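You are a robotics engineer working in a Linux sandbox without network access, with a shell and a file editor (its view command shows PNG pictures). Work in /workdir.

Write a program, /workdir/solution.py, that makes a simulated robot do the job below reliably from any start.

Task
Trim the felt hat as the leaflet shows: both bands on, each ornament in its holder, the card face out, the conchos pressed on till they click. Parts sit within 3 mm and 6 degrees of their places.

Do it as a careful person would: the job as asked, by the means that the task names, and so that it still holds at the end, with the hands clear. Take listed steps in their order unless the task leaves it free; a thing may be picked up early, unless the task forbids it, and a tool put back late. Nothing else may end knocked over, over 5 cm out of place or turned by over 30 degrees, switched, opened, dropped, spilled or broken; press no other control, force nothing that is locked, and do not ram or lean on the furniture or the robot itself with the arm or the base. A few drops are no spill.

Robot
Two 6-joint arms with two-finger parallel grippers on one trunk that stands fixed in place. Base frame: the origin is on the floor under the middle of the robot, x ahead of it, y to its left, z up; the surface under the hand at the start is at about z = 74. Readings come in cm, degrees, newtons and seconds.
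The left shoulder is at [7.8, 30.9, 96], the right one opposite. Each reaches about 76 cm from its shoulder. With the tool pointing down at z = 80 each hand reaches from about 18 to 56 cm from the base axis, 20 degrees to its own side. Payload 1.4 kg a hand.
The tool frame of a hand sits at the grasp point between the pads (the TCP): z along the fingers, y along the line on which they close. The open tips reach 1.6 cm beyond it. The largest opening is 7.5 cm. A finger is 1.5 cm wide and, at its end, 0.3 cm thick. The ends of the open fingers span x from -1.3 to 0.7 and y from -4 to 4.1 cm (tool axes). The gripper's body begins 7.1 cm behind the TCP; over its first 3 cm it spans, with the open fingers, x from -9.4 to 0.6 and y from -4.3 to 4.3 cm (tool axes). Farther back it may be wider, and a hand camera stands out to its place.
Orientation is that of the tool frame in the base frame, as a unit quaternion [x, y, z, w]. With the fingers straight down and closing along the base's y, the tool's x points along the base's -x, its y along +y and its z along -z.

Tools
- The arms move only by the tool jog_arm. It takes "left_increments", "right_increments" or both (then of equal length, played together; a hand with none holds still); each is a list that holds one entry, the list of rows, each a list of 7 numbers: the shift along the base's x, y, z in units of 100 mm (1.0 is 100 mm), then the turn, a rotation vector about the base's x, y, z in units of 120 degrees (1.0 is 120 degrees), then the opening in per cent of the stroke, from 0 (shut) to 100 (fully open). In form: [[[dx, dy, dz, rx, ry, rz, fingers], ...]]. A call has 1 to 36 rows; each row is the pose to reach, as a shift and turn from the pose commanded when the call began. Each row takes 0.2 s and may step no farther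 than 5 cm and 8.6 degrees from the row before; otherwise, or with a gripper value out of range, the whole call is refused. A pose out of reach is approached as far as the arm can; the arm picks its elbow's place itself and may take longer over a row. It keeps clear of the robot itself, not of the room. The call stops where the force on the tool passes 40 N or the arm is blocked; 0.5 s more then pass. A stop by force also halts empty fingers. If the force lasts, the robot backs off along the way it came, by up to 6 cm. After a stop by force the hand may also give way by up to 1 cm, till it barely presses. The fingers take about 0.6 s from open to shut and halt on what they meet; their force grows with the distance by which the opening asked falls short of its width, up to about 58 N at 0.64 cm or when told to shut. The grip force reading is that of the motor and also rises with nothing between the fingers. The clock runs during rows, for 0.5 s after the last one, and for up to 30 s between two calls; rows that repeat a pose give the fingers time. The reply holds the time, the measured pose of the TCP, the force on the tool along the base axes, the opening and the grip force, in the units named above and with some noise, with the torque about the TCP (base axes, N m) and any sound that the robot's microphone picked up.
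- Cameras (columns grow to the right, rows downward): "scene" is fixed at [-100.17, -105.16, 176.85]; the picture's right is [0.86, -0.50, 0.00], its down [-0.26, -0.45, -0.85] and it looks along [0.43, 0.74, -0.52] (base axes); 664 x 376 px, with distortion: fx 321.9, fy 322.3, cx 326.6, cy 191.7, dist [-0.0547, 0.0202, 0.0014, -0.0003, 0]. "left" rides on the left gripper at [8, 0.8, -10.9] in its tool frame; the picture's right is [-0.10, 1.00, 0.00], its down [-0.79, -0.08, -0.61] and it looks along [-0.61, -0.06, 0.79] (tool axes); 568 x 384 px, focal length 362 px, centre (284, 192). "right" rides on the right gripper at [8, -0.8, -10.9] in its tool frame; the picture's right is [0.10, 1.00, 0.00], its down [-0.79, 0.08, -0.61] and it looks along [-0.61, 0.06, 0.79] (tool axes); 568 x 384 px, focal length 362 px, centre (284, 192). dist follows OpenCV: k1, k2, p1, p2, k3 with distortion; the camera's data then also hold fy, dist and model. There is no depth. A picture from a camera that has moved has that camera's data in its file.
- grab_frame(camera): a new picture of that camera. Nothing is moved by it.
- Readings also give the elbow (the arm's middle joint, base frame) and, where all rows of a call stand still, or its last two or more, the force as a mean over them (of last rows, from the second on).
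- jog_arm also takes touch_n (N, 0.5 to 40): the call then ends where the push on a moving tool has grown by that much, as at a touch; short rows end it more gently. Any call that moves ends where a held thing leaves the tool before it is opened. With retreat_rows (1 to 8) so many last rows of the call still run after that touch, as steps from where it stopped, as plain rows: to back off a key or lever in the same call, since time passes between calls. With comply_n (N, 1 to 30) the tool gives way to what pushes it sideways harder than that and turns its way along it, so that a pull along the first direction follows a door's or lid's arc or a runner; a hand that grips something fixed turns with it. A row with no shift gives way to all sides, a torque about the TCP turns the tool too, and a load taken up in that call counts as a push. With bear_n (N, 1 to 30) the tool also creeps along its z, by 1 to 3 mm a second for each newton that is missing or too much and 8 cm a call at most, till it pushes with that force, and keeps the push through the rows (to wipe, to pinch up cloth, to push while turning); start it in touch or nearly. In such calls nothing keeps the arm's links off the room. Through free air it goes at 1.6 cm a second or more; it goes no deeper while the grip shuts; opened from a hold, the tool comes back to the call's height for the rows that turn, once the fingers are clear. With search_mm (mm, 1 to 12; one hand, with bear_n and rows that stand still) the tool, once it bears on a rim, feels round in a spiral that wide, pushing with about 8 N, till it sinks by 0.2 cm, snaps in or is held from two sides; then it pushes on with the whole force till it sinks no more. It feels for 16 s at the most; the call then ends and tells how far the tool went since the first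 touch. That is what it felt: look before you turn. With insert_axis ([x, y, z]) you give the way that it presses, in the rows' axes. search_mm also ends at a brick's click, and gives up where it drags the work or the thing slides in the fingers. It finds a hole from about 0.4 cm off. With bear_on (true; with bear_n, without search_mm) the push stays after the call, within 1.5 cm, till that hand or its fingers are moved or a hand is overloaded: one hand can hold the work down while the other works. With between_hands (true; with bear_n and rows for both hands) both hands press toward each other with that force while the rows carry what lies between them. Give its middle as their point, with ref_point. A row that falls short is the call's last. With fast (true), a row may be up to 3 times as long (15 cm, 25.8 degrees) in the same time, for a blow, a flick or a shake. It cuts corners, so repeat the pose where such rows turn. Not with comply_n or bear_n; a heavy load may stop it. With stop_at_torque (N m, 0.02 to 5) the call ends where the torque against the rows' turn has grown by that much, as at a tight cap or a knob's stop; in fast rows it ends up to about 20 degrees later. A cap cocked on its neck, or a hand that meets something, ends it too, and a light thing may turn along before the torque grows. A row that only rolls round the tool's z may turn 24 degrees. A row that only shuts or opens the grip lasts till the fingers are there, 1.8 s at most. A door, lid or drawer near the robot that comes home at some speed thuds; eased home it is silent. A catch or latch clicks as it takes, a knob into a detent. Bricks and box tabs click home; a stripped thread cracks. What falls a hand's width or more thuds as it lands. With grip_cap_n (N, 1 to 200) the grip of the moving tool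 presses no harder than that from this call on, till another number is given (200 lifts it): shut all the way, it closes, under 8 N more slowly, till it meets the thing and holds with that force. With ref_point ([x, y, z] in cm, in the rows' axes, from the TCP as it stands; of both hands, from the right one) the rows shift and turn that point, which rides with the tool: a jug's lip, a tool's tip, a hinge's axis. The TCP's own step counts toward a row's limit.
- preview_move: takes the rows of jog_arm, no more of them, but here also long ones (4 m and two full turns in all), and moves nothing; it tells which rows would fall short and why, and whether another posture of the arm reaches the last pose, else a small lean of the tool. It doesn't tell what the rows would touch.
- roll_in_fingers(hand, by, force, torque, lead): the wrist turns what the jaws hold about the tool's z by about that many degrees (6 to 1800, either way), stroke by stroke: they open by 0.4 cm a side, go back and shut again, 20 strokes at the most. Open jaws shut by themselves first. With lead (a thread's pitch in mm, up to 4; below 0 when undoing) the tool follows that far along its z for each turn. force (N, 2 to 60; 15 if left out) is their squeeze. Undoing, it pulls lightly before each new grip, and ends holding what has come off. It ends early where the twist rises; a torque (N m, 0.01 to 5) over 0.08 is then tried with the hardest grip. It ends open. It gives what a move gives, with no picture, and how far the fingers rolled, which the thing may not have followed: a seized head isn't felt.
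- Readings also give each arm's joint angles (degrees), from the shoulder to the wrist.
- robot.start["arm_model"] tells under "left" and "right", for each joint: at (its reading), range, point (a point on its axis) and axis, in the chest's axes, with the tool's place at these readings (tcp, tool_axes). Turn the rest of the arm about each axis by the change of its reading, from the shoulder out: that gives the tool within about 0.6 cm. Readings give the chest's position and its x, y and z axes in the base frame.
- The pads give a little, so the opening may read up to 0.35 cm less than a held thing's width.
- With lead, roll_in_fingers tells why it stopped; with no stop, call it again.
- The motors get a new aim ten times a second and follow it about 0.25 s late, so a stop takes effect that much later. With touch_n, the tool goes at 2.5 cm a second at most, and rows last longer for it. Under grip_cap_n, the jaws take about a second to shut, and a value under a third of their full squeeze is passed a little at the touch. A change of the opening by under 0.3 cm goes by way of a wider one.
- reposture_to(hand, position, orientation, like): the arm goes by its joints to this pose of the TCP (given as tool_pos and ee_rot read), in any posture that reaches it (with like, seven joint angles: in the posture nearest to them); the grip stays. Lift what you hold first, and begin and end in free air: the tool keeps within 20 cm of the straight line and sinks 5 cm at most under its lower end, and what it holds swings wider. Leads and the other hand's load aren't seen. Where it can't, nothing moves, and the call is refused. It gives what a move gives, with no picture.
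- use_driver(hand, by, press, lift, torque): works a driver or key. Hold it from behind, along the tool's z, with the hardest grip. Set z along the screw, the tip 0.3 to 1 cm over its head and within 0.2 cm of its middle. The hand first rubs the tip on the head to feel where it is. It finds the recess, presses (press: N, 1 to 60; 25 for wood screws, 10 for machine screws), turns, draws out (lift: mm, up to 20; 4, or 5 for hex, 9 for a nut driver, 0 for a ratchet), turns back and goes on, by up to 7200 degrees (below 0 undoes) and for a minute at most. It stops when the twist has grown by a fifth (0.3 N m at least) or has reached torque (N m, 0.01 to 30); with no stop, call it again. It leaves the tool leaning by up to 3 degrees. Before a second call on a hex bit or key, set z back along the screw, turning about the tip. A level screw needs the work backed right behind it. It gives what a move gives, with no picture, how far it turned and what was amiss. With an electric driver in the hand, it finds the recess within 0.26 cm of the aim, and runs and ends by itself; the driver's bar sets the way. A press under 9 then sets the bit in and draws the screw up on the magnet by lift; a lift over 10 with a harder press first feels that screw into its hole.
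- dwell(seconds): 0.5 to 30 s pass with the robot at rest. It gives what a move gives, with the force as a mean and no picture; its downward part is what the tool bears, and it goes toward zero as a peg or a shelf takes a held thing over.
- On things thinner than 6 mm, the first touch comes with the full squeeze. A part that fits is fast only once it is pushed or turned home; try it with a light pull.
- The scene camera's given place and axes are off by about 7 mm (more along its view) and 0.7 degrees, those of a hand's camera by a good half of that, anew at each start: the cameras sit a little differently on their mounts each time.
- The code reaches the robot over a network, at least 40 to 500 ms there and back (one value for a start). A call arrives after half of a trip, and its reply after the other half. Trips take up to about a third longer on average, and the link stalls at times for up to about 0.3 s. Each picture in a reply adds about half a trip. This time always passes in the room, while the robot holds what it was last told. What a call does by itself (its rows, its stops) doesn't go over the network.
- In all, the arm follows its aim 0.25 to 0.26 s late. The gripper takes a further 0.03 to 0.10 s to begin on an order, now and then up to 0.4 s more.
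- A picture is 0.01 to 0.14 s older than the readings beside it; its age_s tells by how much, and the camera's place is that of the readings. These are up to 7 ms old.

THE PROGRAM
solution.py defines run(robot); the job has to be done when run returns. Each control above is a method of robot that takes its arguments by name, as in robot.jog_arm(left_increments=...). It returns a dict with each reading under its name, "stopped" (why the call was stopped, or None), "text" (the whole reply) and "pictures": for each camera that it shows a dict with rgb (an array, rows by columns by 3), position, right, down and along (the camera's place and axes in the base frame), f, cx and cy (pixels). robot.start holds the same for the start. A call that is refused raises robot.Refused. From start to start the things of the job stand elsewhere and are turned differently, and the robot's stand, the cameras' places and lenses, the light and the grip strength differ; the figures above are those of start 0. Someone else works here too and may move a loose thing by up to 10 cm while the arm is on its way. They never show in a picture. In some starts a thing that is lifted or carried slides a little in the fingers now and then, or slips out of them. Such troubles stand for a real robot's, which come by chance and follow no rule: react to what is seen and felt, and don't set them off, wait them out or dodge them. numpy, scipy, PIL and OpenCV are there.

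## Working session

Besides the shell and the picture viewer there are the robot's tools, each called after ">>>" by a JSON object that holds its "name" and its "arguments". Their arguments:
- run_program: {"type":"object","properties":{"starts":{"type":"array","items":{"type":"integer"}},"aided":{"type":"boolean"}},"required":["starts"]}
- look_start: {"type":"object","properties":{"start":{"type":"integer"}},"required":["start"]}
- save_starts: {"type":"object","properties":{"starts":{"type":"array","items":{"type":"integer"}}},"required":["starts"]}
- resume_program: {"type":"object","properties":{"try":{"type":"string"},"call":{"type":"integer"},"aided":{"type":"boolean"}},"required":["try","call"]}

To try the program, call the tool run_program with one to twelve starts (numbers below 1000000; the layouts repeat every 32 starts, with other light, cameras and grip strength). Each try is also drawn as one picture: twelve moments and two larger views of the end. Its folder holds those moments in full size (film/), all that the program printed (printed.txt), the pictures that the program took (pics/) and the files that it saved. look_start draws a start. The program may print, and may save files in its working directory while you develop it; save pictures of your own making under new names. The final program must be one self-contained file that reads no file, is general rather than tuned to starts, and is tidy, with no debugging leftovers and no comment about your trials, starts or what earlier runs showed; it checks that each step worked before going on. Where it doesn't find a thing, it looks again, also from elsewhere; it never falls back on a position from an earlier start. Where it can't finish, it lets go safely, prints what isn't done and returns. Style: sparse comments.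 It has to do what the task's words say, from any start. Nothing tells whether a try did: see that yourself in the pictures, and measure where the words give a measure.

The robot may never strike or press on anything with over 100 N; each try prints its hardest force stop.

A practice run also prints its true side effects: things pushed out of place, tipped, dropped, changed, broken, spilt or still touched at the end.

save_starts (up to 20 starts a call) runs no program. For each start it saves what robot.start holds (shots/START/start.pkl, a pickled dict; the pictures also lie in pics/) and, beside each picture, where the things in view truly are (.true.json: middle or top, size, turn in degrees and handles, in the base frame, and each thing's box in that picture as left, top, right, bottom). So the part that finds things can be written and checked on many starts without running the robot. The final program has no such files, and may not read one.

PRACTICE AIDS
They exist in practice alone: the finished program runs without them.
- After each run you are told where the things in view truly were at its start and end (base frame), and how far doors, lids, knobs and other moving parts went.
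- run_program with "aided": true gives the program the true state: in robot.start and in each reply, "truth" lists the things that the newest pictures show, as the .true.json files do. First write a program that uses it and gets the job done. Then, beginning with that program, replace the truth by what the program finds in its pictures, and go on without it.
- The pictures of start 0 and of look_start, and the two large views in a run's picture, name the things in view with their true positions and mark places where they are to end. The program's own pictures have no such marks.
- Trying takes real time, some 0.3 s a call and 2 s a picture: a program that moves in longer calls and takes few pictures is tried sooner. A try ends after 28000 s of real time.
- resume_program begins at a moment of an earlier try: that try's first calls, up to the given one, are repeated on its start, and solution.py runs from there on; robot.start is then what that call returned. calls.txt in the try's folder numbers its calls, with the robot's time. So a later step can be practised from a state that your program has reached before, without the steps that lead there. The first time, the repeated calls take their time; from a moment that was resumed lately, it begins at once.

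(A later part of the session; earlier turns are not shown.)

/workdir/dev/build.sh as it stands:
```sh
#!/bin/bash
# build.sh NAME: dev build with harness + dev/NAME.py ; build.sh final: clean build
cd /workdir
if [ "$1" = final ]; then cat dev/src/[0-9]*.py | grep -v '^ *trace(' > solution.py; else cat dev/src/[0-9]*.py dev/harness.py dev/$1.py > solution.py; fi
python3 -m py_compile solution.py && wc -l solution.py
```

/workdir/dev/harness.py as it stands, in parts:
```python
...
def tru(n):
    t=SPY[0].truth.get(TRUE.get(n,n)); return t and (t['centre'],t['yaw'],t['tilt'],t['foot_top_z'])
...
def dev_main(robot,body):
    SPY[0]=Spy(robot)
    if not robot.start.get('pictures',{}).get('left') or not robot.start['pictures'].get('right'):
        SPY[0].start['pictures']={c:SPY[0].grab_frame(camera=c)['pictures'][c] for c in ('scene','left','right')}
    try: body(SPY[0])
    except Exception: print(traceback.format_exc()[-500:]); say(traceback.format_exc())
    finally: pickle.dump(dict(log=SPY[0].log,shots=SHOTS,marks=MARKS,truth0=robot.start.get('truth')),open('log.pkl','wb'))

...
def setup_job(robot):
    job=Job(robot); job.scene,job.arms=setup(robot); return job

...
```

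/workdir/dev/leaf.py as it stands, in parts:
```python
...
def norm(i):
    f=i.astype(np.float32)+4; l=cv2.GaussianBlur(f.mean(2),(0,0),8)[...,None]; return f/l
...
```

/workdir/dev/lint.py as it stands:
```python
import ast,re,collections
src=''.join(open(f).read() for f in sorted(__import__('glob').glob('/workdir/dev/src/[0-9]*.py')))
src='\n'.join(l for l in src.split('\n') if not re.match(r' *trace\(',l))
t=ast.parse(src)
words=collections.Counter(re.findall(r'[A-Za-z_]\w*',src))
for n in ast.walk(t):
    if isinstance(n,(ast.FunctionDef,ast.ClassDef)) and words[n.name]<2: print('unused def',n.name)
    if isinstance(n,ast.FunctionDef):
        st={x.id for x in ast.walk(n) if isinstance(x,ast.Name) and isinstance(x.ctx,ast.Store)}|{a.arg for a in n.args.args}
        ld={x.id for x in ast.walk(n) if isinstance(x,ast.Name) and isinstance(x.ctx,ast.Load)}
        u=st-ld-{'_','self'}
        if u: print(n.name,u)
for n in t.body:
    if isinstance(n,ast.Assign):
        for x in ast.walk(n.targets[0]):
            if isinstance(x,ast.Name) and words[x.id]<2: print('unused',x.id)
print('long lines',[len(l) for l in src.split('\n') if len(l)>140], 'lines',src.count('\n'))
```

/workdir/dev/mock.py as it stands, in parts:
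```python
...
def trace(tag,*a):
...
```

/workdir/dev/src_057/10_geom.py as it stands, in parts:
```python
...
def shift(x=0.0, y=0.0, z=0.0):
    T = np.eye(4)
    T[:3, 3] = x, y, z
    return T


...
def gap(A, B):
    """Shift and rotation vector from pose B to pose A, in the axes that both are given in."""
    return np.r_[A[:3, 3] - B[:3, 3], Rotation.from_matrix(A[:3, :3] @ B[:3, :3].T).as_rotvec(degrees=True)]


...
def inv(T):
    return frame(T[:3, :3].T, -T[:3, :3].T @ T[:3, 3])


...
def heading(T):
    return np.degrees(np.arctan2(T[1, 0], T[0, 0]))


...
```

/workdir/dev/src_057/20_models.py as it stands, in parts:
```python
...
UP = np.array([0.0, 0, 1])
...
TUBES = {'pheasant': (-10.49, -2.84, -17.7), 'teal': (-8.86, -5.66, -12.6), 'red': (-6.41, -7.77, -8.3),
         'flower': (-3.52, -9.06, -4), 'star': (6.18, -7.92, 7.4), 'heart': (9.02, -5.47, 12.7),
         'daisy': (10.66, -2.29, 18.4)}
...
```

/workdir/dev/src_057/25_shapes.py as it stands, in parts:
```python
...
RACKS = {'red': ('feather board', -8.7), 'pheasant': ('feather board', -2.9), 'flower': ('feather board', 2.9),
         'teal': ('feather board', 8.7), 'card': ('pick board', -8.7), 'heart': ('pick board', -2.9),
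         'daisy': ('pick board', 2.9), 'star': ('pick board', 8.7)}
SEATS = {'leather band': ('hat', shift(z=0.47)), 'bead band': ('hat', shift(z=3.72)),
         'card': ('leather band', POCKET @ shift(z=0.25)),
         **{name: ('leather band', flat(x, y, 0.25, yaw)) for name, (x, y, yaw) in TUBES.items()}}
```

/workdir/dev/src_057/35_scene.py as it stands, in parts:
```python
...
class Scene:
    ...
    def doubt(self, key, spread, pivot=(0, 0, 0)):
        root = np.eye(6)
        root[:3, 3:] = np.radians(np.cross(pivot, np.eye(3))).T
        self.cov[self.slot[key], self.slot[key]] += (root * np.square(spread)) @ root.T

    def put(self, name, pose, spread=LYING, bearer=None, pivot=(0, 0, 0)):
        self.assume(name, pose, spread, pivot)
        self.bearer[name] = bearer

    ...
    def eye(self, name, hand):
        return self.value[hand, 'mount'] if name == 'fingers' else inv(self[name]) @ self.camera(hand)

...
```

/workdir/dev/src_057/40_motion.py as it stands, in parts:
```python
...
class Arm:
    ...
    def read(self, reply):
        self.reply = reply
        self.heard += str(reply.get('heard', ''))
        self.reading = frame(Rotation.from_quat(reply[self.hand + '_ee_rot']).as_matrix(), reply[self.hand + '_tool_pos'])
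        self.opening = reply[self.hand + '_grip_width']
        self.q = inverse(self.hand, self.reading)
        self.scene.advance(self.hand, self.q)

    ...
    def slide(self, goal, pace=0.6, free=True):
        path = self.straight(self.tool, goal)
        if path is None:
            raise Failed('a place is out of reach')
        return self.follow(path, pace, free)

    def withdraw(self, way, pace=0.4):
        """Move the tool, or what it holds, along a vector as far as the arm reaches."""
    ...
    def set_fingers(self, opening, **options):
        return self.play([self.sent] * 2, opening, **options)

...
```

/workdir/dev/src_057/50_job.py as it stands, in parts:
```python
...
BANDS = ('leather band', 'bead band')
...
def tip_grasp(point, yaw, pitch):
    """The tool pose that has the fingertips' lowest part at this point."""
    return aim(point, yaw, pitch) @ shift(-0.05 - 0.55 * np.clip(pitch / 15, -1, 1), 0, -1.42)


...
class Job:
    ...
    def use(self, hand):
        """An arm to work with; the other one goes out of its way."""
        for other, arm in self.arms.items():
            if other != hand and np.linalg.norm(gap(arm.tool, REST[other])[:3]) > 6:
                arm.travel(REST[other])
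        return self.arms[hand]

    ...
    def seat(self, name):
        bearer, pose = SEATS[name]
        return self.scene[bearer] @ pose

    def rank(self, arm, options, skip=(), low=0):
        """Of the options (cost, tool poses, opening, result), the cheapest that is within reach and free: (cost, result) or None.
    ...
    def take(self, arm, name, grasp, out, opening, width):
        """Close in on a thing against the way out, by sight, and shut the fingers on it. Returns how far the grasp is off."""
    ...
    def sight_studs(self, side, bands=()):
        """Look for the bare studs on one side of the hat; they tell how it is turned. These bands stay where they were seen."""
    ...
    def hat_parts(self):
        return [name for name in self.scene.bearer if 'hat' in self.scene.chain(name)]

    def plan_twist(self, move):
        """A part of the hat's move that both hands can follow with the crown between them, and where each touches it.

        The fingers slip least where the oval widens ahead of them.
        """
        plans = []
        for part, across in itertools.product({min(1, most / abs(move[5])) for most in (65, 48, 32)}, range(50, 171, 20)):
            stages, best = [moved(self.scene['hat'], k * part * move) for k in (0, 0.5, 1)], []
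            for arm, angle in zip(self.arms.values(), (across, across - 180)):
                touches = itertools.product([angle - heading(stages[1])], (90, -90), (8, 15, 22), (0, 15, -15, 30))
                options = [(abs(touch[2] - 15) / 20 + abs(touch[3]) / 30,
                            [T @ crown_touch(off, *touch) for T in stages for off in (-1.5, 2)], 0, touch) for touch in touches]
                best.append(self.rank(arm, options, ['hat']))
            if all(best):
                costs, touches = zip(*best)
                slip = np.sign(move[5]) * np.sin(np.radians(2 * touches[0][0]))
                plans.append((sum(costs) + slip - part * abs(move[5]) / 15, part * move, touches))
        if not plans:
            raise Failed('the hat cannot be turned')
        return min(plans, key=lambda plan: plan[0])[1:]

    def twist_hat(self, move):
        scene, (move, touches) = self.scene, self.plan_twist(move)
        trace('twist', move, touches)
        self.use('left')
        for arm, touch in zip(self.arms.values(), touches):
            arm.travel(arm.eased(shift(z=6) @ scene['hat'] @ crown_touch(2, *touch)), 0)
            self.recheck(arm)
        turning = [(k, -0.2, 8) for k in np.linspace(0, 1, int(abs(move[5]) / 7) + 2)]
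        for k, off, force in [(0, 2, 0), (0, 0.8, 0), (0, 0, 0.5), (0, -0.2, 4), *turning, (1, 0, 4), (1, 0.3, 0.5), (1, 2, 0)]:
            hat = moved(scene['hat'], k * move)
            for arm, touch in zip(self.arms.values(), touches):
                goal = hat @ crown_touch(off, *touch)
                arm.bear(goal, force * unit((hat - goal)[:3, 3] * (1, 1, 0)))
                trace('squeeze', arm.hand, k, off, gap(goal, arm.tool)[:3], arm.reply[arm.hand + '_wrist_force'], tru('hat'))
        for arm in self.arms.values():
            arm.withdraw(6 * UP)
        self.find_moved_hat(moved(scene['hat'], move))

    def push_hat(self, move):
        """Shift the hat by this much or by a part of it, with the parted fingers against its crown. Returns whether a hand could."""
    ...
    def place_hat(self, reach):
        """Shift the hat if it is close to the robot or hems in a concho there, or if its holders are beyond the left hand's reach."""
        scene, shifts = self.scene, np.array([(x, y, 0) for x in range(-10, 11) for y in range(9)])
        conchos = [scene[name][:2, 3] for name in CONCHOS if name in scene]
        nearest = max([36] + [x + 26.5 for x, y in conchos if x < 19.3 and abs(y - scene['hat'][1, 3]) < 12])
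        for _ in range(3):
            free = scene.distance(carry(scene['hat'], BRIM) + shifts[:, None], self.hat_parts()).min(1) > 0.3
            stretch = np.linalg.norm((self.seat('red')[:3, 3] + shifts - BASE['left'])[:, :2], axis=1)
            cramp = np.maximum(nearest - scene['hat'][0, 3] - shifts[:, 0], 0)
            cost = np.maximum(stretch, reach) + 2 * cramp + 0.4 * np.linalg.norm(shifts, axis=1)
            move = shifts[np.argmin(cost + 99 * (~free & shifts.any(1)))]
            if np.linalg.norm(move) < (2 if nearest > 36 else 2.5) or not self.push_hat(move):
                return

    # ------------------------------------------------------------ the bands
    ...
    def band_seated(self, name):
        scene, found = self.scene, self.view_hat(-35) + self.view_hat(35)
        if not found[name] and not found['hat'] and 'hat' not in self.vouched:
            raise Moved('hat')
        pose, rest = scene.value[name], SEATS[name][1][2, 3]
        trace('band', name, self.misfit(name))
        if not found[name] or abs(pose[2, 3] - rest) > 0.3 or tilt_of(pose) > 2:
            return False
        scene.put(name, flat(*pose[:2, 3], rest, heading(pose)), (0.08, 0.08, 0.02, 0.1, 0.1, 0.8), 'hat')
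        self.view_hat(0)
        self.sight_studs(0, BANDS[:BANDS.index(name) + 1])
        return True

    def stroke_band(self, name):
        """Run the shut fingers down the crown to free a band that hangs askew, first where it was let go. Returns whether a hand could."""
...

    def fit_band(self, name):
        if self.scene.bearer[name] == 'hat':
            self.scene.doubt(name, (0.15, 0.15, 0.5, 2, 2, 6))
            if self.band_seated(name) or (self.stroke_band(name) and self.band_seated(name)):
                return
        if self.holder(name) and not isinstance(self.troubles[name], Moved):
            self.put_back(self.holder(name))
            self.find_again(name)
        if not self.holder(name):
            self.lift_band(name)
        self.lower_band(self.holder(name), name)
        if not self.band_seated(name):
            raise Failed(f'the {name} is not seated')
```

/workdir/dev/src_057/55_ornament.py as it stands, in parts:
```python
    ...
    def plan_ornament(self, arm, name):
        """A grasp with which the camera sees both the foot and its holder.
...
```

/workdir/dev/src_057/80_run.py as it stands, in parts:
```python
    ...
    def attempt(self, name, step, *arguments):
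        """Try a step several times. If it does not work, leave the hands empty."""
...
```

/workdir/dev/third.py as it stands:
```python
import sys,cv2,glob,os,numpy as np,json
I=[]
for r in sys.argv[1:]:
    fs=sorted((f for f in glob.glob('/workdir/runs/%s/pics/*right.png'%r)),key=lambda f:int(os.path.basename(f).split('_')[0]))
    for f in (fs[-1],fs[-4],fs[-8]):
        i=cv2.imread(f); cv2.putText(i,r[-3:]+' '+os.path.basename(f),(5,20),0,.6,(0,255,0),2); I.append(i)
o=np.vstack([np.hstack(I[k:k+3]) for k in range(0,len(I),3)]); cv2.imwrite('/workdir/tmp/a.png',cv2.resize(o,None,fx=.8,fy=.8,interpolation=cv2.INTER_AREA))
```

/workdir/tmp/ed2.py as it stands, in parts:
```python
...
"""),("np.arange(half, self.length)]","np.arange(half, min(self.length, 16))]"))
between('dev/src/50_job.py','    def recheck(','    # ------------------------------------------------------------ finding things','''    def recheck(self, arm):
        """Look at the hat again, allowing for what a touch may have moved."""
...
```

View /workdir/tmp/a.png

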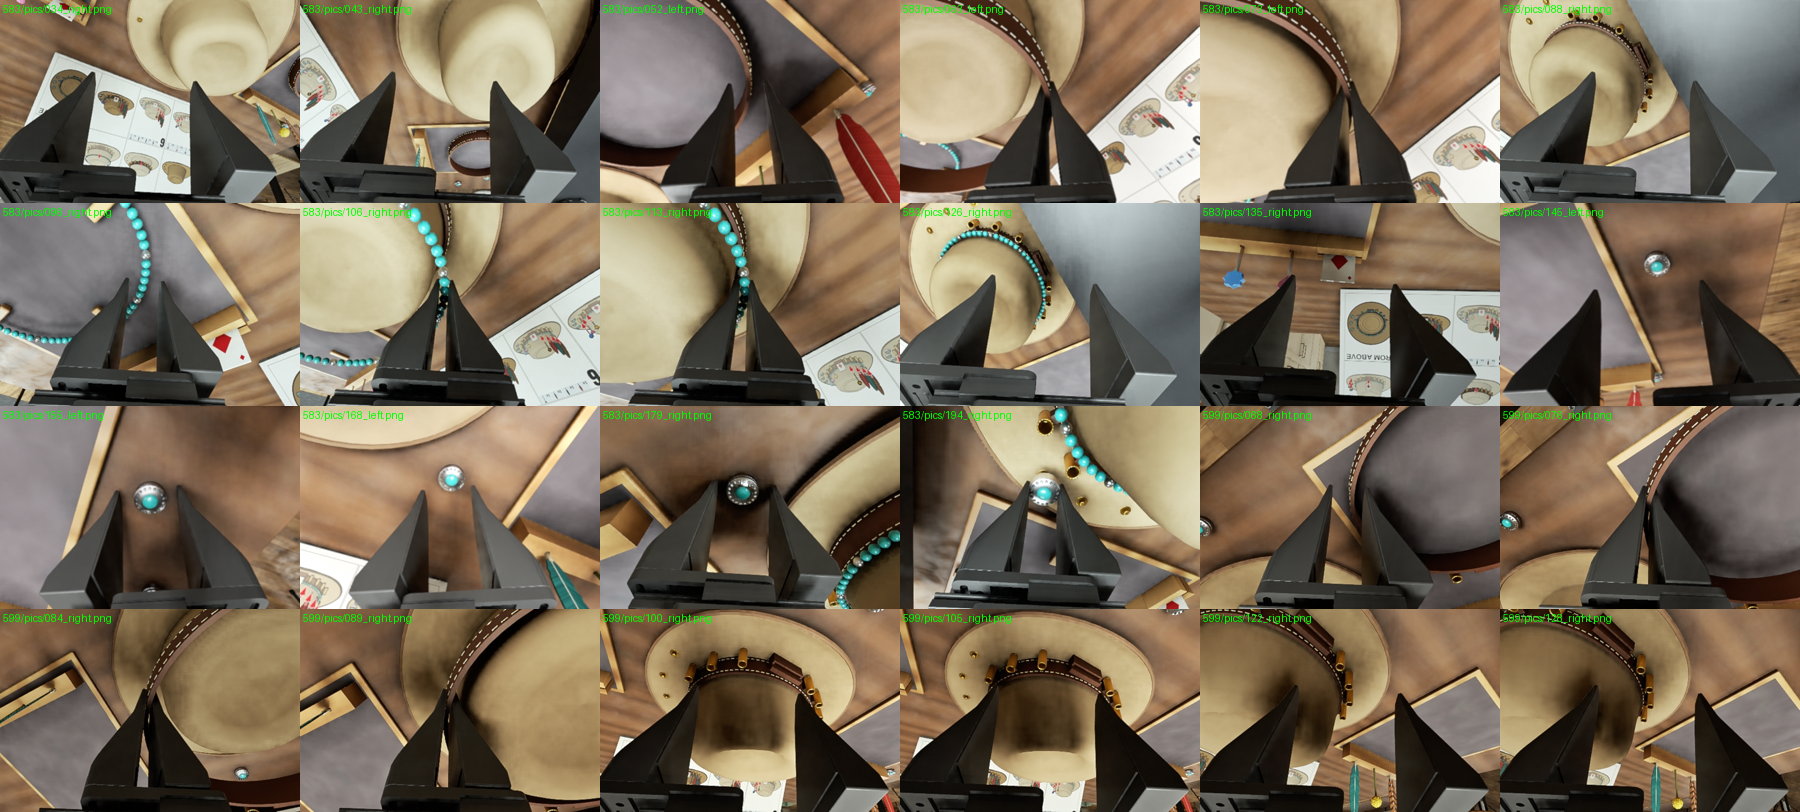

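```bash
cd /workdir && export OMP_NUM_THREADS=1 && python3 - <<'E'
p='dev/src/50_job.py'
s=open(p).read()
def rep(a,b):
    global s
    assert s.count(a)==1,a
    s=s.replace(a,b)
rep('''            if np.linalg.norm(move) < (2 if nearest > 36 else 2.5) or not self.push_hat(move):
                return
''','''            if np.linalg.norm(move) < (2 if nearest > 36 else 2.5):
                return
            if not self.push_hat(move):
                if scene['hat'][0, 3] > 32.5 or any(name in self.done for name in RACKS):
                    return
                self.twist_hat(np.r_[move, 0, 0, 1])
''')
rep("best.append(self.rank(arm, options, ['hat']))","best.append(self.rank(arm, options, self.hat_parts()))")
rep('''    def fit_band(self, name):
        if self.scene.bearer[name] == 'hat':
            self.scene.doubt(name, (0.15, 0.15, 0.5, 2, 2, 6))
            if self.band_seated(name) or (self.stroke_band(name) and self.band_seated(name)):
                return
''','''    def square_band(self, name):
        """Ease up a band that sticks twisted on the crown by one of its tubes, and turn it square. Returns whether a hand could."""
        scene = self.scene
        self.sight_studs(0, [name])
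        grasps = [(abs(pitch) / 20 + abs(x) / 10, tip_grasp((x, y, 1.5), yaw + spin, pitch))
                  for x, y, yaw in TUBES.values() for spin in range(0, 360, 30) for pitch in (0, 10, -10)]
        options = [(cost, [shift(z=z) @ scene[name] @ grasp for z in (0, 4)], 2.2, grasp) for cost, grasp in grasps]
        plans = [(*plan, hand) for hand, arm in self.arms.items() if (plan := self.rank(arm, options, [name], 0.3))]
        if plans:
            _, grasp, hand = min(plans, key=lambda plan: plan[0])
            trace('square', name, hand, [_], grasp[:3, 3], heading(scene.value[name]))
            arm = self.use(hand)
            self.take(arm, name, grasp, 2.6 * UP, 2.2, 1)
            lifted, level = shift(z=0.8) @ arm.tool, self.seat(name) @ inv(scene[name]) @ arm.tool
            for T in (lifted, shift(z=1.2) @ level, shift(z=0.3) @ level):
                arm.slide(T, 0.3, False)
                trace('turn', name, arm.reply[hand + '_wrist_force'], tru('hat'))
            arm.set_fingers(2.2)
            scene.put(name, SEATS[name][1], (0.15, 0.15, 0.5, 2, 2, 5), 'hat')
            scene.doubt('hat', (0.4, 0.4, 0, 0, 0, 2))
            arm.withdraw(9 * UP)
        return bool(plans)

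    def fit_band(self, name):
        if self.scene.bearer[name] == 'hat':
            self.scene.doubt(name, (0.15, 0.15, 0.5, 2, 2, 6))
            if self.band_seated(name):
                return
            pose = self.scene.value[name]
            twisted = name == 'leather band' and abs(heading(pose)) > 2 and pose[2, 3] < 2.2
            if (self.square_band if twisted else self.stroke_band)(name) and self.band_seated(name):
                return
''')
open(p,'w').write(s)
E
cat > dev/k6.py <<'E'
Job.misfit=lambda self,name: gap(inv(self.seat(name)) @ self.scene[name], np.eye(4))
def body(r):
    job=setup_job(r); sc=job.scene; job.done+=['survey','hat']
    if sc['hat'][0,3]<33:
        job.done+=BANDS
        print(job.attempt('hat',job.place_hat,99)); print(bool(job.plan_ornament(job.arms['right'],'card')))
        return
    job.release=np.eye(4),np.array([1.,0,0])
    print(job.attempt('leather band',job.fit_band,'leather band'))
def run(robot): dev_main(robot,body)
E
dev/build.sh k6; grep -n "def crown_touch" -A8 dev/src/50_job.py; grep -n "def hat_parts" -A2 dev/src/50_job.py; sed -n 98,116p runs/057_start583/calls.txt | tr '\n' ';'
```

```text
2497 solution.py
30:def crown_touch(off, angle, side, lean, pitch):
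31-    """In the hat's frame: the tool, leaning outward, with the flat of its shut fingertips this far off the crown."""
32-    cos, sin = np.cos(np.radians(angle)), np.sin(np.radians(angle))
33-    wall = flat(9.05 * cos, 7.7 * sin, 6.5, np.degrees(np.arctan2(sin / 7.7, cos / 9.05)))
34-    return wall @ shift(off + 0.2) @ turn('y', lean) @ tip_grasp((0, 0, 0), side, pitch)
35-
36-
37-def upright(pose):
38-    """A stem's pose, set straight in its hole."""
291:    def hat_parts(self):
292-        return [name for name in self.scene.bearer if 'hat' in self.scene.chain(name)]
293-
98 244.4 s jog_arm;99 245.6 s jog_arm;100 247.7 s jog_arm;101 252.0 s jog_arm;102 253.9 s jog_arm;103 254.0 s grab_frame;104 256.2 s jog_arm;105 256.4 s grab_frame;106 258.4 s jog_arm;107 258.5 s grab_frame;108 261.8 s jog_arm;109 261.9 s grab_frame;110 265.8 s jog_arm;111 268.0 s jog_arm;112 268.2 s grab_frame;113 271.2 s jog_arm;114 274.7 s jog_arm;115 274.9 s grab_frame;116 277.6 s jog_arm;
```

>>> {"name": "resume_program", "arguments": {"try": "057_start599", "call": 153, "aided": true}}

```text
start 599: the program ran to its end; ended at 401 s after 25 calls; force stops 0; side effects: none; picture: runs/058_start599/film.png
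truly, at the start (base frame, cm): western felt hat middle [41.9, -13.1, 79.6], turned -88.0 degrees; leather hat band middle [31.4, 17.9, 76.2], turned 93.0 degrees; turquoise bead hat band middle [31.3, -47.0, 76.0], turned -82.0 degrees; barred pheasant feather middle [49.1, 20.8, 82.6], turned -90.0 degrees; teal feather middle [49.4, 9.2, 82.0], turned -90.0 degrees; red feather middle [49.2, 26.6, 81.4], turned -90.0 degrees; dried button flower middle [49.2, 15.0, 80.3], turned -90.0 degrees; star hat pick middle [48.7, -53.2, 78.7], turned -82.0 degrees; heart hat pick middle [47.2, -41.8, 78.5], turned -82.0 degrees; daisy hat pick middle [47.9, -47.5, 78.6], turned -82.0 degrees; small playing card middle [46.2, -36.2, 77.8], turned -82.0 degrees; silver concho middle [45.0, 35.8, 74.5], turned 52.0 degrees; silver concho middle [50.2, 35.1, 74.5], turned 111.0 degrees; feather board middle [37.5, 18.0, 75.9], turned -90.0 degrees; hat pick board middle [35.8, -46.4, 75.5], turned -82.0 degrees
truly, at the end (base frame, cm): western felt hat middle [41.7, -13.2, 79.6], turned -88.0 degrees; leather hat band middle [41.2, -13.3, 76.3], turned -95.0 degrees; turquoise bead hat band middle [31.3, -47.0, 76.0], turned -82.0 degrees; star hat pick middle [48.7, -53.2, 78.7], turned -82.0 degrees; heart hat pick middle [47.2, -41.8, 78.5], turned -82.0 degrees; daisy hat pick middle [47.9, -47.5, 78.6], turned -82.0 degrees; small playing card middle [46.2, -36.2, 77.8], turned -82.0 degrees; hat pick board middle [35.8, -46.4, 75.5], turned -82.0 degrees; hat trimming leaflet middle [73.3, -11.5, 87.3], turned -86.0 degrees; feather board middle [37.5, 18.0, 75.9], turned -90.0 degrees
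True
```

>>> {"name": "resume_program", "arguments": {"try": "057_start583", "call": 120, "aided": true}}

```text
start 583: the program ran to its end; ended at 372 s after 50 calls; force stops 0; side effects: none; picture: runs/059_start583/film.png
truly, at the start (base frame, cm): western felt hat middle [38.0, -7.4, 79.6], turned -90.0 degrees; leather hat band middle [28.8, 22.6, 76.2], turned -90.0 degrees; turquoise bead hat band middle [28.7, -40.0, 76.0], turned -94.0 degrees; barred pheasant feather middle [44.1, 25.8, 82.6], turned -90.0 degrees; teal feather middle [44.4, 14.2, 82.0], turned -90.0 degrees; red feather middle [44.2, 31.6, 81.4], turned -90.0 degrees; dried button flower middle [44.2, 20.0, 80.3], turned -90.0 degrees; star hat pick middle [44.4, -49.6, 78.7], turned -94.0 degrees; heart hat pick middle [45.3, -38.1, 78.5], turned -94.0 degrees; daisy hat pick middle [44.8, -43.8, 78.6], turned -94.0 degrees; small playing card middle [45.4, -32.4, 77.8], turned -94.0 degrees; silver concho middle [48.2, 34.2, 75.0], turned 83.0 degrees; feather board middle [32.5, 23.0, 75.9], turned -90.0 degrees; hat pick board middle [33.2, -40.3, 75.5], turned -94.0 degrees; hat trimming leaflet middle [66.6, -11.2, 87.3], turned -86.0 degrees
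truly, at the end (base frame, cm): western felt hat middle [35.6, -9.8, 79.6], turned -93.0 degrees; leather hat band middle [35.0, -9.9, 75.9], turned -97.0 degrees; turquoise bead hat band middle [35.6, -9.7, 77.7], turned -97.0 degrees; barred pheasant feather middle [44.1, 25.8, 82.6], turned -90.0 degrees; teal feather middle [44.4, 14.2, 82.0], turned -90.0 degrees; red feather middle [44.2, 31.6, 81.4], turned -90.0 degrees; dried button flower middle [44.2, 20.0, 80.3], turned -90.0 degrees; star hat pick middle [44.4, -49.6, 78.7], turned -94.0 degrees; heart hat pick middle [45.3, -38.1, 78.5], turned -94.0 degrees; daisy hat pick middle [44.8, -43.8, 78.6], turned -94.0 degrees; small playing card middle [45.4, -32.4, 77.8], turned -94.0 degrees; hat pick board middle [33.2, -40.3, 75.5], turned -94.0 degrees; feather board middle [32.5, 23.0, 75.9], turned -90.0 degrees; hat trimming leaflet middle [66.6, -11.2, 87.3], turned -86.0 degrees
True
True
```

```bash
cd /workdir && cut -c1-200 runs/058_start599/trace.txt | tail -32; cut -c1-170 runs/059_start583/trace.txt | tail -32
```

```text
[18 386s] check pick bo 36/37 hat 79/89 leather 155/195
[20 389s] check pick bo 81/90 hat 51/52 leather 88/113
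[20 389s] band leather band [ 0.08  0.03  0.27  1.54  1.11 -6.96] | ((41.20 -13.30 76.30) -95.00 2 (74.40 78.20))
[22 391s] check pick bo 40/41 hat 51/56 leather 121/196
[25 401s] studs 0.24 0 pick bo 18/18 hat 62/81 leather 67/93
[25 401s] beneath leather band -7.10 -88.03 ((41.70 -13.20 79.60) -88.00 0 (74.00 85.20)) | ((41.20 -13.30 76.30) -95.00 2 (74.40 78.20))
[25 401s] DONE leather band | ((41.20 -13.30 76.30) -95.00 2 (74.40 78.20))
[15 314s] twist [7 0 0 0 0 1] ((182.30 -90 15 0) (2.30 90 15 -15))
[19 322s] look None feather 24/24 pick bo 0/13 hat 32/33 leather 18/27
[22 327s] look None feather 0/10 pick bo 17/17 hat 61/69 leather 26/49
[23 329s] squeeze left 0 2 [-0.1  -0.05  0.31] (-0.30 -0.70 2.50) ((29.10 -10.40 79.60) -93.00 0 (74.00 85.20))
[24 331s] squeeze right 0 2 [0.49 0.11 0.23] (0.40 0.20 2.20) ((29.10 -10.40 79.60) -93.00 0 (74.00 85.20))
[25 332s] squeeze left 0 0.80 [-0.18  0.17  0.  ] (-4.30 4.30 0.80) ((29.10 -10.40 79.60) -93.00 0 (74.00 85.20))
[26 333s] squeeze right 0 0.80 [0.37 0.17 0.08] (-3.70 -0.40 1.00) ((29.10 -10.40 79.60) -93.00 0 (74.00 85.20))
[27 334s] squeeze left 0 0 [ 0.    0.05 -0.03] (-2.50 3.90 1.10) ((29.10 -10.40 79.60) -93.00 0 (74.00 85.20))
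[28 335s] squeeze right 0 0 [ 0.24 -0.02  0.13] (-3.10 -3.30 2.30) ((29.10 -10.40 79.60) -93.00 0 (74.00 85.20))
[29 336s] squeeze left 0 -0.20 [ 0.06 -0.03 -0.12] (2.90 2.60 -1.60) ((29.10 -10.40 79.60) -93.00 0 (74.00 85.20))
[30 337s] squeeze right 0 -0.20 [0.24 0.11 0.03] (0.40 -5.90 -4.10) ((29.10 -10.40 79.60) -93.00 0 (74.00 85.20))
[31 337s] squeeze left 0.00 -0.20 [ 0.11 -0.   -0.16] (2.50 2.90 -2.70) ((29.10 -10.40 79.60) -93.00 0 (74.00 85.20))
[32 338s] squeeze right 0.00 -0.20 [ 0.29 -0.15  0.08] (-4.70 -6.60 0.30) ((28.90 -10.20 79.60) -92.00 0 (74.00 85.20))
[33 340s] squeeze left 1.00 -0.20 [ 0.08  0.17 -0.22] (-5.50 7.40 -0.60) ((32.50 -10.00 79.70) -115.00 0 (73.90 85.50))
[34 342s] squeeze right 1.00 -0.20 [ 1.03 -0.51 -0.06] (-6.20 -4.40 0.30) ((35.50 -9.80 79.60) -93.00 0 (74.00 85.20))
[35 343s] squeeze left 1 0 [ 0.34 -0.41 -0.21] (4.90 -0.80 0.80) ((35.50 -9.80 79.60) -93.00 0 (74.00 85.20))
[36 344s] squeeze right 1 0 [ 0.86 -0.53 -0.01] (-6.90 -2.00 1.10) ((35.60 -9.80 79.60) -93.00 0 (74.00 85.20))
[37 345s] squeeze left 1 0.30 [ 0.19 -0.32 -0.14] (4.50 -3.00 0.00) ((35.60 -9.80 79.60) -93.00 0 (74.00 85.20))
[38 345s] squeeze right 1 0.30 [ 0.15 -0.24  0.19] (0.40 0.10 -1.40) ((35.60 -9.80 79.60) -93.00 0 (74.00 85.20))
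[39 346s] squeeze left 1 2 [ 0.1  -0.16  0.15] (4.60 -4.00 -2.30) ((35.60 -9.80 79.60) -93.00 0 (74.00 85.20))
[40 347s] squeeze right 1 2 [-0.21 -0.07  0.18] (1.00 0.20 -2.30) ((35.60 -9.80 79.60) -93.00 0 (74.00 85.20))
[48 365s] found hat [35.49 -9.78 74.  ] -92.50 | ((35.60 -9.80 79.60) -93.00 0 (74.00 85.20))
[50 371s] check feather 40/40 hat 42/43 leather 138/176
[50 371s] DONE hat | ((35.60 -9.80 79.60) -93.00 0 (74.00 85.20))
```

```bash
cd /workdir && python3 - <<'E'
p='dev/src/50_job.py'
s=open(p).read()
def rep(a,b):
    global s
    assert s.count(a)==1,a
    s=s.replace(a,b)
rep("int(abs(move[5]) / 7) + 2)]","int(max(abs(move[5]) / 7, np.hypot(*move[:2]) / 1.5)) + 2)]")
rep('''        self.sight_studs(0, BANDS[:BANDS.index(name) + 1])
        return True
''','''        self.sight_studs(0, BANDS[:BANDS.index(name) + 1])
        return name == 'bead band' or abs(heading(scene.value[name])) < 5.8 or self.misses > 3
''')
open(p,'w').write(s)
E
dev/build.sh k6
```

```text
2497 solution.py
```

>>> {"name": "resume_program", "arguments": {"try": "057_start599", "call": 153, "aided": true}}

```text
start 599: the program ran to its end; ended at 442 s after 51 calls; force stops 0; side effects: none; picture: runs/060_start599/film.png
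truly, at the start (base frame, cm): western felt hat middle [41.9, -13.1, 79.6], turned -88.0 degrees; leather hat band middle [31.4, 17.9, 76.2], turned 93.0 degrees; turquoise bead hat band middle [31.3, -47.0, 76.0], turned -82.0 degrees; barred pheasant feather middle [49.1, 20.8, 82.6], turned -90.0 degrees; teal feather middle [49.4, 9.2, 82.0], turned -90.0 degrees; red feather middle [49.2, 26.6, 81.4], turned -90.0 degrees; dried button flower middle [49.2, 15.0, 80.3], turned -90.0 degrees; star hat pick middle [48.7, -53.2, 78.7], turned -82.0 degrees; heart hat pick middle [47.2, -41.8, 78.5], turned -82.0 degrees; daisy hat pick middle [47.9, -47.5, 78.6], turned -82.0 degrees; small playing card middle [46.2, -36.2, 77.8], turned -82.0 degrees; silver concho middle [45.0, 35.8, 74.5], turned 52.0 degrees; silver concho middle [50.2, 35.1, 74.5], turned 111.0 degrees; feather board middle [37.5, 18.0, 75.9], turned -90.0 degrees; hat pick board middle [35.8, -46.4, 75.5], turned -82.0 degrees
truly, at the end (base frame, cm): western felt hat middle [41.8, -13.3, 79.6], turned -88.0 degrees; leather hat band middle [41.3, -13.5, 75.9], turned -89.0 degrees; turquoise bead hat band middle [31.3, -47.0, 76.0], turned -82.0 degrees; star hat pick middle [48.7, -53.2, 78.7], turned -82.0 degrees; heart hat pick middle [47.2, -41.8, 78.5], turned -82.0 degrees; daisy hat pick middle [47.9, -47.5, 78.6], turned -82.0 degrees; small playing card middle [46.2, -36.2, 77.8], turned -82.0 degrees; hat pick board middle [35.8, -46.4, 75.5], turned -82.0 degrees; hat trimming leaflet middle [73.3, -11.5, 87.3], turned -86.0 degrees; feather board middle [37.5, 18.0, 75.9], turned -90.0 degrees
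True
```

```bash
cd /workdir && dev/build.sh final && timeout 20 python3 dev/lint.py; cut -c1-190 runs/060_start599/trace.txt | grep -v "check\|studs" | tail -24
```

```text
2362 solution.py
unused def run
unused def __contains__
unused def __getitem__
long lines [] lines 2362
[20 389s] band leather band [ 0.08  0.02  0.28  1.57  1.17 -6.93] | ((41.20 -13.30 76.30) -95.00 2 (74.40 78.20))
[25 402s] beneath leather band -6.97 -88.14 ((41.70 -13.20 79.60) -88.00 0 (74.00 85.20)) | ((41.20 -13.30 76.30) -95.00 2 (74.40 78.20))
[27 403s] beneath leather band -6.91 -88.13 ((41.70 -13.20 79.60) -88.00 0 (74.00 85.20)) | ((41.20 -13.30 76.30) -95.00 2 (74.40 78.20))
[27 403s] square leather band right (1.05) [-10.54  -2.85   2.92] -6.91 | ((41.20 -13.30 76.30) -95.00 2 (74.40 78.20))
[30 409s] take leather band feather 27/29 hat 45/47 | ((41.20 -13.30 76.30) -95.00 2 (74.40 78.20))
[32 411s] take leather band feather 18/19 | ((41.20 -13.30 76.30) -95.00 2 (74.40 78.20))
[37 416s] grip leather band 0.94 [ 0.07  0.03 -0.02  0.1  -0.2   0.13] | ((41.20 -13.30 76.30) -95.00 1 (74.60 78.00))
[38 418s] turn leather band (-0.70 0.80 -3.40) ((41.80 -13.20 79.60) -88.00 0 (74.00 85.20)) | ((41.30 -13.20 76.70) -95.00 1 (75.00 78.40))
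[39 419s] turn leather band (6.10 4.40 -2.20) ((41.80 -13.30 79.60) -88.00 0 (74.00 85.20)) | ((41.40 -13.60 77.20) -88.00 1 (75.50 78.90))
[40 421s] turn leather band (1.00 -0.90 1.70) ((41.80 -13.30 79.60) -88.00 0 (74.00 85.20)) | ((41.30 -13.60 76.50) -89.00 1 (74.80 78.10))
[47 435s] band leather band [ 0.12  0.05 -0.04  0.15  0.11 -0.33] | ((41.30 -13.50 75.90) -89.00 0 (74.50 77.30))
[51 441s] beneath leather band -0.23 -88.37 ((41.80 -13.30 79.60) -88.00 0 (74.00 85.20)) | ((41.30 -13.50 75.90) -89.00 0 (74.50 77.30))
[51 441s] DONE leather band | ((41.30 -13.50 75.90) -89.00 0 (74.50 77.30))
```

>>> {"name": "run_program", "arguments": {"starts": [613,616,619,623,626,629,632]}}

```text
start 613: the program ran to its end; ended at 1057 s after 699 calls; force stops 0; side effects: none; picture: runs/061_start613/film.png
truly, at the start (base frame, cm): western felt hat middle [37.8, -7.5, 79.6], turned -87.0 degrees; leather hat band middle [27.8, 25.6, 76.2], turned -96.0 degrees; turquoise bead hat band middle [26.4, -40.2, 76.0], turned -96.0 degrees; barred pheasant feather middle [43.4, 27.2, 82.6], turned -96.0 degrees; teal feather middle [42.5, 15.7, 82.0], turned -96.0 degrees; red feather middle [44.0, 33.0, 81.4], turned -96.0 degrees; dried button flower middle [42.9, 21.5, 80.3], turned -96.0 degrees; star hat pick middle [41.8, -50.5, 78.7], turned -96.0 degrees; heart hat pick middle [43.1, -39.0, 78.5], turned -96.0 degrees; daisy hat pick middle [42.4, -44.7, 78.6], turned -96.0 degrees; small playing card middle [43.4, -33.3, 77.8], turned -96.0 degrees; silver concho middle [56.8, 31.0, 74.5], turned 96.0 degrees; silver concho middle [28.3, 25.7, 75.3], turned -96.0 degrees; hat pick board middle [30.9, -40.7, 75.5], turned -96.0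 degrees; feather board middle [31.5, 25.6, 75.9], turned -96.0 degrees
truly, at the end (base frame, cm): western felt hat middle [38.4, -8.3, 79.6], turned -86.0 degrees; leather hat band middle [37.8, -8.5, 75.9], turned -87.0 degrees; turquoise bead hat band middle [38.3, -8.3, 77.7], turned 95.0 degrees; barred pheasant feather middle [35.4, 2.0, 82.6], turned -105.0 degrees; teal feather middle [32.6, 0.2, 82.0], turned -100.0 degrees; red feather middle [30.5, -1.9, 81.4], turned -95.0 degrees; dried button flower middle [29.0, -5.5, 80.3], turned -91.0 degrees; star hat pick middle [30.7, -14.6, 78.7], turned -80.0 degrees; heart hat pick middle [33.4, -17.5, 78.5], turned -74.0 degrees; daisy hat pick middle [36.7, -18.9, 78.6], turned -69.0 degrees; small playing card middle [29.0, -9.5, 77.8], turned -87.0 degrees; silver concho middle [39.4, -22.0, 75.1], turned -121.0 degrees; silver concho middle [34.9, -21.4, 75.1], turned -151.0 degrees; silver concho middle [43.8, -20.8, 75.1], turned 122.0 degrees; hat pick board middle [30.8, -40.7, 75.5], turned -96.0 degrees; feather board middle [31.5, 25.6, 75.9], turned -96.0 degrees

start 616: the program ran to its end; ended at 1122 s after 666 calls; force stops 0; side effects: none; picture: runs/061_start616/film.png
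truly, at the start (base frame, cm): western felt hat middle [42.5, -4.0, 79.6], turned -90.0 degrees; leather hat band middle [32.8, 28.4, 76.2], turned -90.0 degrees; turquoise bead hat band middle [31.5, -35.8, 76.0], turned -86.0 degrees; barred pheasant feather middle [48.2, 31.4, 82.6], turned -90.0 degrees; teal feather middle [48.4, 19.9, 82.0], turned -90.0 degrees; red feather middle [48.3, 37.3, 81.4], turned -90.0 degrees; dried button flower middle [48.2, 25.7, 80.3], turned -90.0 degrees; star hat pick middle [48.5, -43.0, 78.7], turned -86.0 degrees; heart hat pick middle [47.6, -31.5, 78.5], turned -86.0 degrees; daisy hat pick middle [48.0, -37.3, 78.6], turned -86.0 degrees; silver concho middle [43.1, 47.4, 74.5], turned -180.0 degrees; hat pick board middle [35.9, -35.4, 75.5], turned -86.0 degrees; feather board middle [36.6, 28.7, 75.9], turned -90.0 degrees
truly, at the end (base frame, cm): western felt hat middle [42.7, -4.2, 79.6], turned -89.0 degrees; leather hat band middle [42.3, -4.3, 75.9], turned -90.0 degrees; turquoise bead hat band middle [42.7, -4.2, 77.7], turned 89.0 degrees; barred pheasant feather middle [40.3, 6.2, 82.6], turned -108.0 degrees; teal feather middle [37.5, 4.3, 81.9], turned -103.0 degrees; red feather middle [35.4, 2.0, 81.4], turned -99.0 degrees; dried button flower middle [33.6, -0.9, 80.3], turned -94.0 degrees; star hat pick middle [34.8, -10.2, 78.7], turned -82.0 degrees; heart hat pick middle [37.4, -13.1, 78.5], turned -78.0 degrees; daisy hat pick middle [40.5, -14.6, 78.6], turned -72.0 degrees; small playing card middle [33.4, -4.7, 77.8], turned -90.0 degrees; silver concho middle [42.9, -18.0, 75.1], turned 102.0 degrees; silver concho middle [38.4, -17.1, 75.1], turned 92.0 degrees; silver concho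 middle [47.3, -17.0, 75.1], turned -58.0 degrees; hat pick board middle [35.9, -35.5, 75.5], turned -86.0 degrees; feather board middle [36.6, 28.7, 75.9], turned -90.0 degrees

start 619: the program ran to its end; ended at 1210 s after 780 calls; force stops 0; side effects: none; picture: runs/061_start619/film.png
truly, at the start (base frame, cm): western felt hat middle [34.9, -4.8, 79.6], turned 5.0 degrees; leather hat band middle [28.8, 27.6, 76.2], turned -90.0 degrees; turquoise bead hat band middle [25.0, -35.1, 76.0], turned -91.0 degrees; barred pheasant feather middle [44.1, 30.8, 82.6], turned -90.0 degrees; teal feather middle [44.4, 19.2, 82.0], turned -90.0 degrees; dried button flower middle [44.2, 25.0, 80.3], turned -90.0 degrees; star hat pick middle [41.3, -43.8, 78.7], turned -90.0 degrees; heart hat pick middle [41.4, -32.2, 78.5], turned -90.0 degrees; daisy hat pick middle [41.3, -38.0, 78.6], turned -90.0 degrees; small playing card middle [41.2, -26.6, 77.8], turned -91.0 degrees; silver concho middle [29.3, 32.7, 75.3], turned -90.0 degrees; silver concho middle [42.7, 44.4, 74.5], turned -31.0 degrees; silver concho middle [49.2, 40.5, 74.5], turned -160.0 degrees; hat pick board middle [29.5, -35.2, 75.5], turned -91.0 degrees; feather board middle [32.5, 28.0, 75.9], turned -90.0 degrees
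truly, at the end (base frame, cm): western felt hat middle [34.5, -4.3, 79.6], turned -82.0 degrees; leather hat band middle [34.0, -4.4, 75.9], turned -84.0 degrees; turquoise bead hat band middle [34.4, -4.3, 77.7], turned -82.0 degrees; barred pheasant feather middle [30.9, 6.0, 82.6], turned -101.0 degrees; teal feather middle [27.7, 4.2, 81.9], turned -97.0 degrees; red feather middle [26.2, 1.0, 81.4], turned -92.0 degrees; dried button flower middle [25.0, -2.0, 80.3], turned -88.0 degrees; star hat pick middle [27.5, -11.2, 78.7], turned -76.0 degrees; heart hat pick middle [30.2, -13.7, 78.5], turned -71.0 degrees; daisy hat pick middle [33.4, -15.0, 78.6], turned -66.0 degrees; small playing card middle [25.0, -6.1, 77.8], turned -84.0 degrees; silver concho middle [31.8, -17.7, 75.1], turned 129.0 degrees; silver concho middle [36.4, -18.0, 75.1], turned -93.0 degrees; silver concho middle [40.6, -16.5, 75.1], turned 126.0 degrees; hat pick board middle [29.5, -35.2, 75.5], turned -91.0 degrees; feather board middle [32.4, 28.0, 75.9], turned -90.0 degrees

start 623: the program ran to its end; ended at 1457 s after 943 calls; force stops 0; side effects: none; picture: runs/061_start623/film.png
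truly, at the start (base frame, cm): western felt hat middle [42.7, -14.1, 79.6], turned -90.0 degrees; leather hat band middle [35.1, 15.6, 76.2], turned -93.0 degrees; turquoise bead hat band middle [33.5, -44.7, 76.0], turned -92.0 degrees; barred pheasant feather middle [49.1, 20.8, 82.6], turned -90.0 degrees; teal feather middle [49.4, 9.2, 82.0], turned -90.0 degrees; dried button flower middle [49.2, 15.0, 80.3], turned -90.0 degrees; heart hat pick middle [50.0, -42.2, 78.5], turned -92.0 degrees; daisy hat pick middle [49.8, -48.0, 78.6], turned -92.0 degrees; small playing card middle [49.9, -36.5, 77.8], turned -92.0 degrees; silver concho middle [32.5, 35.2, 74.5], turned 83.0 degrees; silver concho middle [53.2, 11.0, 75.0], turned -80.0 degrees; feather board middle [37.5, 18.0, 75.9], turned -90.0 degrees; hat pick board middle [38.0, -44.8, 75.5], turned -92.0 degrees
truly, at the end (base frame, cm): western felt hat middle [43.0, -14.1, 79.6], turned -88.0 degrees; leather hat band middle [42.4, -14.1, 75.9], turned -87.0 degrees; turquoise bead hat band middle [42.9, -14.1, 77.7], turned -88.0 degrees; barred pheasant feather middle [39.6, -3.4, 82.6], turned -105.0 degrees; teal feather middle [36.7, -5.0, 81.9], turned -100.0 degrees; red feather middle [35.1, -8.3, 81.4], turned -97.0 degrees; dried button flower middle [33.4, -10.7, 80.3], turned -92.0 degrees; star hat pick middle [35.5, -20.4, 78.7], turned -79.0 degrees; heart hat pick middle [38.0, -23.1, 78.5], turned -75.0 degrees; daisy hat pick middle [41.4, -24.6, 78.6], turned -69.0 degrees; small playing card middle [33.6, -15.0, 77.8], turned -87.0 degrees; silver concho middle [38.9, -27.1, 75.1], turned 33.0 degrees; silver concho middle [43.4, -27.9, 75.1], turned 93.0 degrees; hat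 pick board middle [38.0, -44.8, 75.5], turned -92.0 degrees; feather board middle [37.5, 18.0, 75.9], turned -90.0 degrees

start 626: the program ran to its end; ended at 1189 s after 847 calls; force stops 1, the hardest at 40 N; side effects: none; picture: runs/061_start626/film.png
truly, at the start (base frame, cm): western felt hat middle [40.9, -19.5, 79.6], turned -89.0 degrees; leather hat band middle [32.1, 11.6, 76.2], turned -90.0 degrees; turquoise bead hat band middle [31.7, -50.7, 76.0], turned -88.0 degrees; barred pheasant feather middle [47.5, 14.7, 82.6], turned -90.0 degrees; teal feather middle [47.7, 3.1, 82.0], turned -90.0 degrees; dried button flower middle [47.5, 8.9, 80.3], turned -90.0 degrees; heart hat pick middle [48.0, -47.0, 78.5], turned -88.0 degrees; small playing card middle [47.5, -41.3, 77.8], turned -88.0 degrees; silver concho middle [55.7, 7.2, 74.5], turned -155.0 degrees; silver concho middle [46.4, 29.1, 74.5], turned 93.0 degrees; silver concho middle [54.3, 0.0, 74.5], turned 23.0 degrees; feather board middle [35.8, 12.0, 75.9], turned -90.0 degrees; hat pick board middle [36.2, -50.5, 75.5], turned -88.0 degrees; hat trimming leaflet middle [72.4, -19.0, 87.3], turned -83.0 degrees
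truly, at the end (base frame, cm): western felt hat middle [41.2, -19.7, 79.6], turned -89.0 degrees; leather hat band middle [40.7, -19.6, 75.9], turned -88.0 degrees; turquoise bead hat band middle [41.2, -19.5, 77.7], turned -88.0 degrees; barred pheasant feather middle [38.1, -8.6, 82.6], turned -106.0 degrees; teal feather middle [35.2, -10.5, 81.9], turned -102.0 degrees; red feather middle [33.0, -13.1, 81.4], turned -97.0 degrees; dried button flower middle [31.8, -16.0, 80.3], turned -93.0 degrees; star hat pick middle [33.7, -25.7, 78.7], turned -80.0 degrees; heart hat pick middle [36.1, -28.5, 78.5], turned -76.0 degrees; daisy hat pick middle [39.4, -30.0, 78.6], turned -70.0 degrees; small playing card middle [31.9, -20.4, 77.8], turned -88.0 degrees; silver concho middle [46.0, -32.4, 75.1], turned 79.0 degrees; silver concho middle [37.1, -32.7, 75.1], turned 15.0 degrees; silver concho middle [41.6, -33.5, 75.1], turned 4.0 degrees; hat pick board middle [36.2, -50.5, 75.5], turned -88.0 degrees; feather board middle [35.8, 11.9, 75.9], turned -90.0 degrees

start 629: the program ran to its end; ended at 1412 s after 754 calls; force stops 0; side effects: none; picture: runs/061_start629/film.png
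truly, at the start (base frame, cm): western felt hat middle [45.4, -8.4, 79.6], turned 178.0 degrees; leather hat band middle [37.2, 22.0, 76.2], turned -90.0 degrees; turquoise bead hat band middle [38.4, -38.3, 76.0], turned -93.0 degrees; barred pheasant feather middle [52.6, 25.2, 82.6], turned -90.0 degrees; teal feather middle [52.9, 13.6, 82.0], turned -90.0 degrees; red feather middle [52.6, 31.0, 81.4], turned -90.0 degrees; dried button flower middle [52.7, 19.4, 80.3], turned -90.0 degrees; star hat pick middle [54.3, -47.8, 78.7], turned -93.0 degrees; heart hat pick middle [55.0, -36.3, 78.5], turned -93.0 degrees; daisy hat pick middle [54.6, -42.0, 78.6], turned -93.0 degrees; small playing card middle [55.1, -30.6, 77.8], turned -93.0 degrees; silver concho middle [52.1, 39.4, 74.5], turned -144.0 degrees; hat pick board middle [42.9, -38.6, 75.5], turned -93.0 degrees; feather board middle [41.0, 22.4, 75.9], turned -90.0 degrees
truly, at the end (base frame, cm): western felt hat middle [45.5, -7.7, 79.6], turned -90.0 degrees; leather hat band middle [45.0, -7.7, 75.9], turned -91.0 degrees; turquoise bead hat band middle [45.5, -7.6, 77.7], turned -89.0 degrees; barred pheasant feather middle [43.1, 2.5, 82.6], turned -108.0 degrees; teal feather middle [40.2, 1.0, 81.9], turned -103.0 degrees; red feather middle [38.4, -1.0, 81.4], turned -99.0 degrees; dried button flower middle [36.8, -4.2, 80.3], turned -95.0 degrees; star hat pick middle [37.7, -13.4, 78.7], turned -83.0 degrees; heart hat pick middle [40.1, -16.3, 78.5], turned -78.0 degrees; daisy hat pick middle [43.3, -18.1, 78.6], turned -73.0 degrees; small playing card middle [35.9, -8.2, 77.8], turned -91.0 degrees; silver concho middle [41.2, -20.6, 75.1], turned -33.0 degrees; silver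 concho middle [50.1, -20.5, 75.1], turned -102.0 degrees; silver concho middle [45.6, -21.5, 75.1], turned 64.0 degrees; hat pick board middle [43.0, -38.6, 75.5], turned -94.0 degrees; feather board middle [40.9, 22.4, 75.9], turned -90.0 degrees

start 632: the program ran to its end; ended at 1397 s after 747 calls; force stops 0; side effects: none; picture: runs/061_start632/film.png
truly, at the start (base frame, cm): western felt hat middle [47.1, -18.0, 79.6], turned -93.0 degrees; leather hat band middle [37.0, 14.6, 76.2], turned -93.0 degrees; turquoise bead hat band middle [36.4, -50.5, 76.0], turned -87.0 degrees; barred pheasant feather middle [52.5, 17.0, 82.6], turned -93.0 degrees; teal feather middle [52.2, 5.4, 82.0], turned -93.0 degrees; red feather middle [52.8, 22.8, 81.4], turned -93.0 degrees; dried button flower middle [52.2, 11.3, 80.3], turned -93.0 degrees; heart hat pick middle [52.7, -46.6, 78.5], turned -87.0 degrees; daisy hat pick middle [52.9, -52.4, 78.6], turned -87.0 degrees; small playing card middle [52.2, -41.0, 77.8], turned -87.0 degrees; silver concho middle [48.9, 5.6, 75.3], turned 144.0 degrees; hat pick board middle [40.9, -50.3, 75.5], turned -87.0 degrees; feather board middle [40.7, 14.8, 75.9], turned -93.0 degrees
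truly, at the end (base frame, cm): western felt hat middle [45.1, -15.1, 79.6], turned -93.0 degrees; leather hat band middle [44.5, -15.0, 75.9], turned -92.0 degrees; turquoise bead hat band middle [45.0, -15.0, 77.7], turned -94.0 degrees; barred pheasant feather middle [42.6, -3.9, 82.6], turned -110.0 degrees; teal feather middle [39.4, -5.6, 81.9], turned -105.0 degrees; red feather middle [37.2, -8.0, 81.4], turned -102.0 degrees; dried button flower middle [36.5, -10.9, 80.3], turned -96.0 degrees; star hat pick middle [36.9, -20.6, 78.7], turned -85.0 degrees; heart hat pick middle [39.3, -23.6, 78.5], turned -80.0 degrees; daisy hat pick middle [42.2, -25.7, 78.6], turned -74.0 degrees; small playing card middle [35.3, -15.3, 77.8], turned -92.0 degrees; silver concho middle [48.8, -28.2, 75.1], turned -85.0 degrees; silver concho middle [44.3, -28.9, 75.1], turned -66.0 degrees; silver concho middle [39.9, -27.7, 75.1], turned -178.0 degrees; hat pick board middle [40.9, -50.3, 75.5], turned -87.0 degrees; feather board middle [40.3, 15.0, 75.9], turned -93.0 degrees
```

```bash
cd /workdir && cmp solution.py runs/061_start632/solution.py && timeout 15 python3 dev/third.py 061_start623 057_start577 057_start589
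```

```text
(no output)
```

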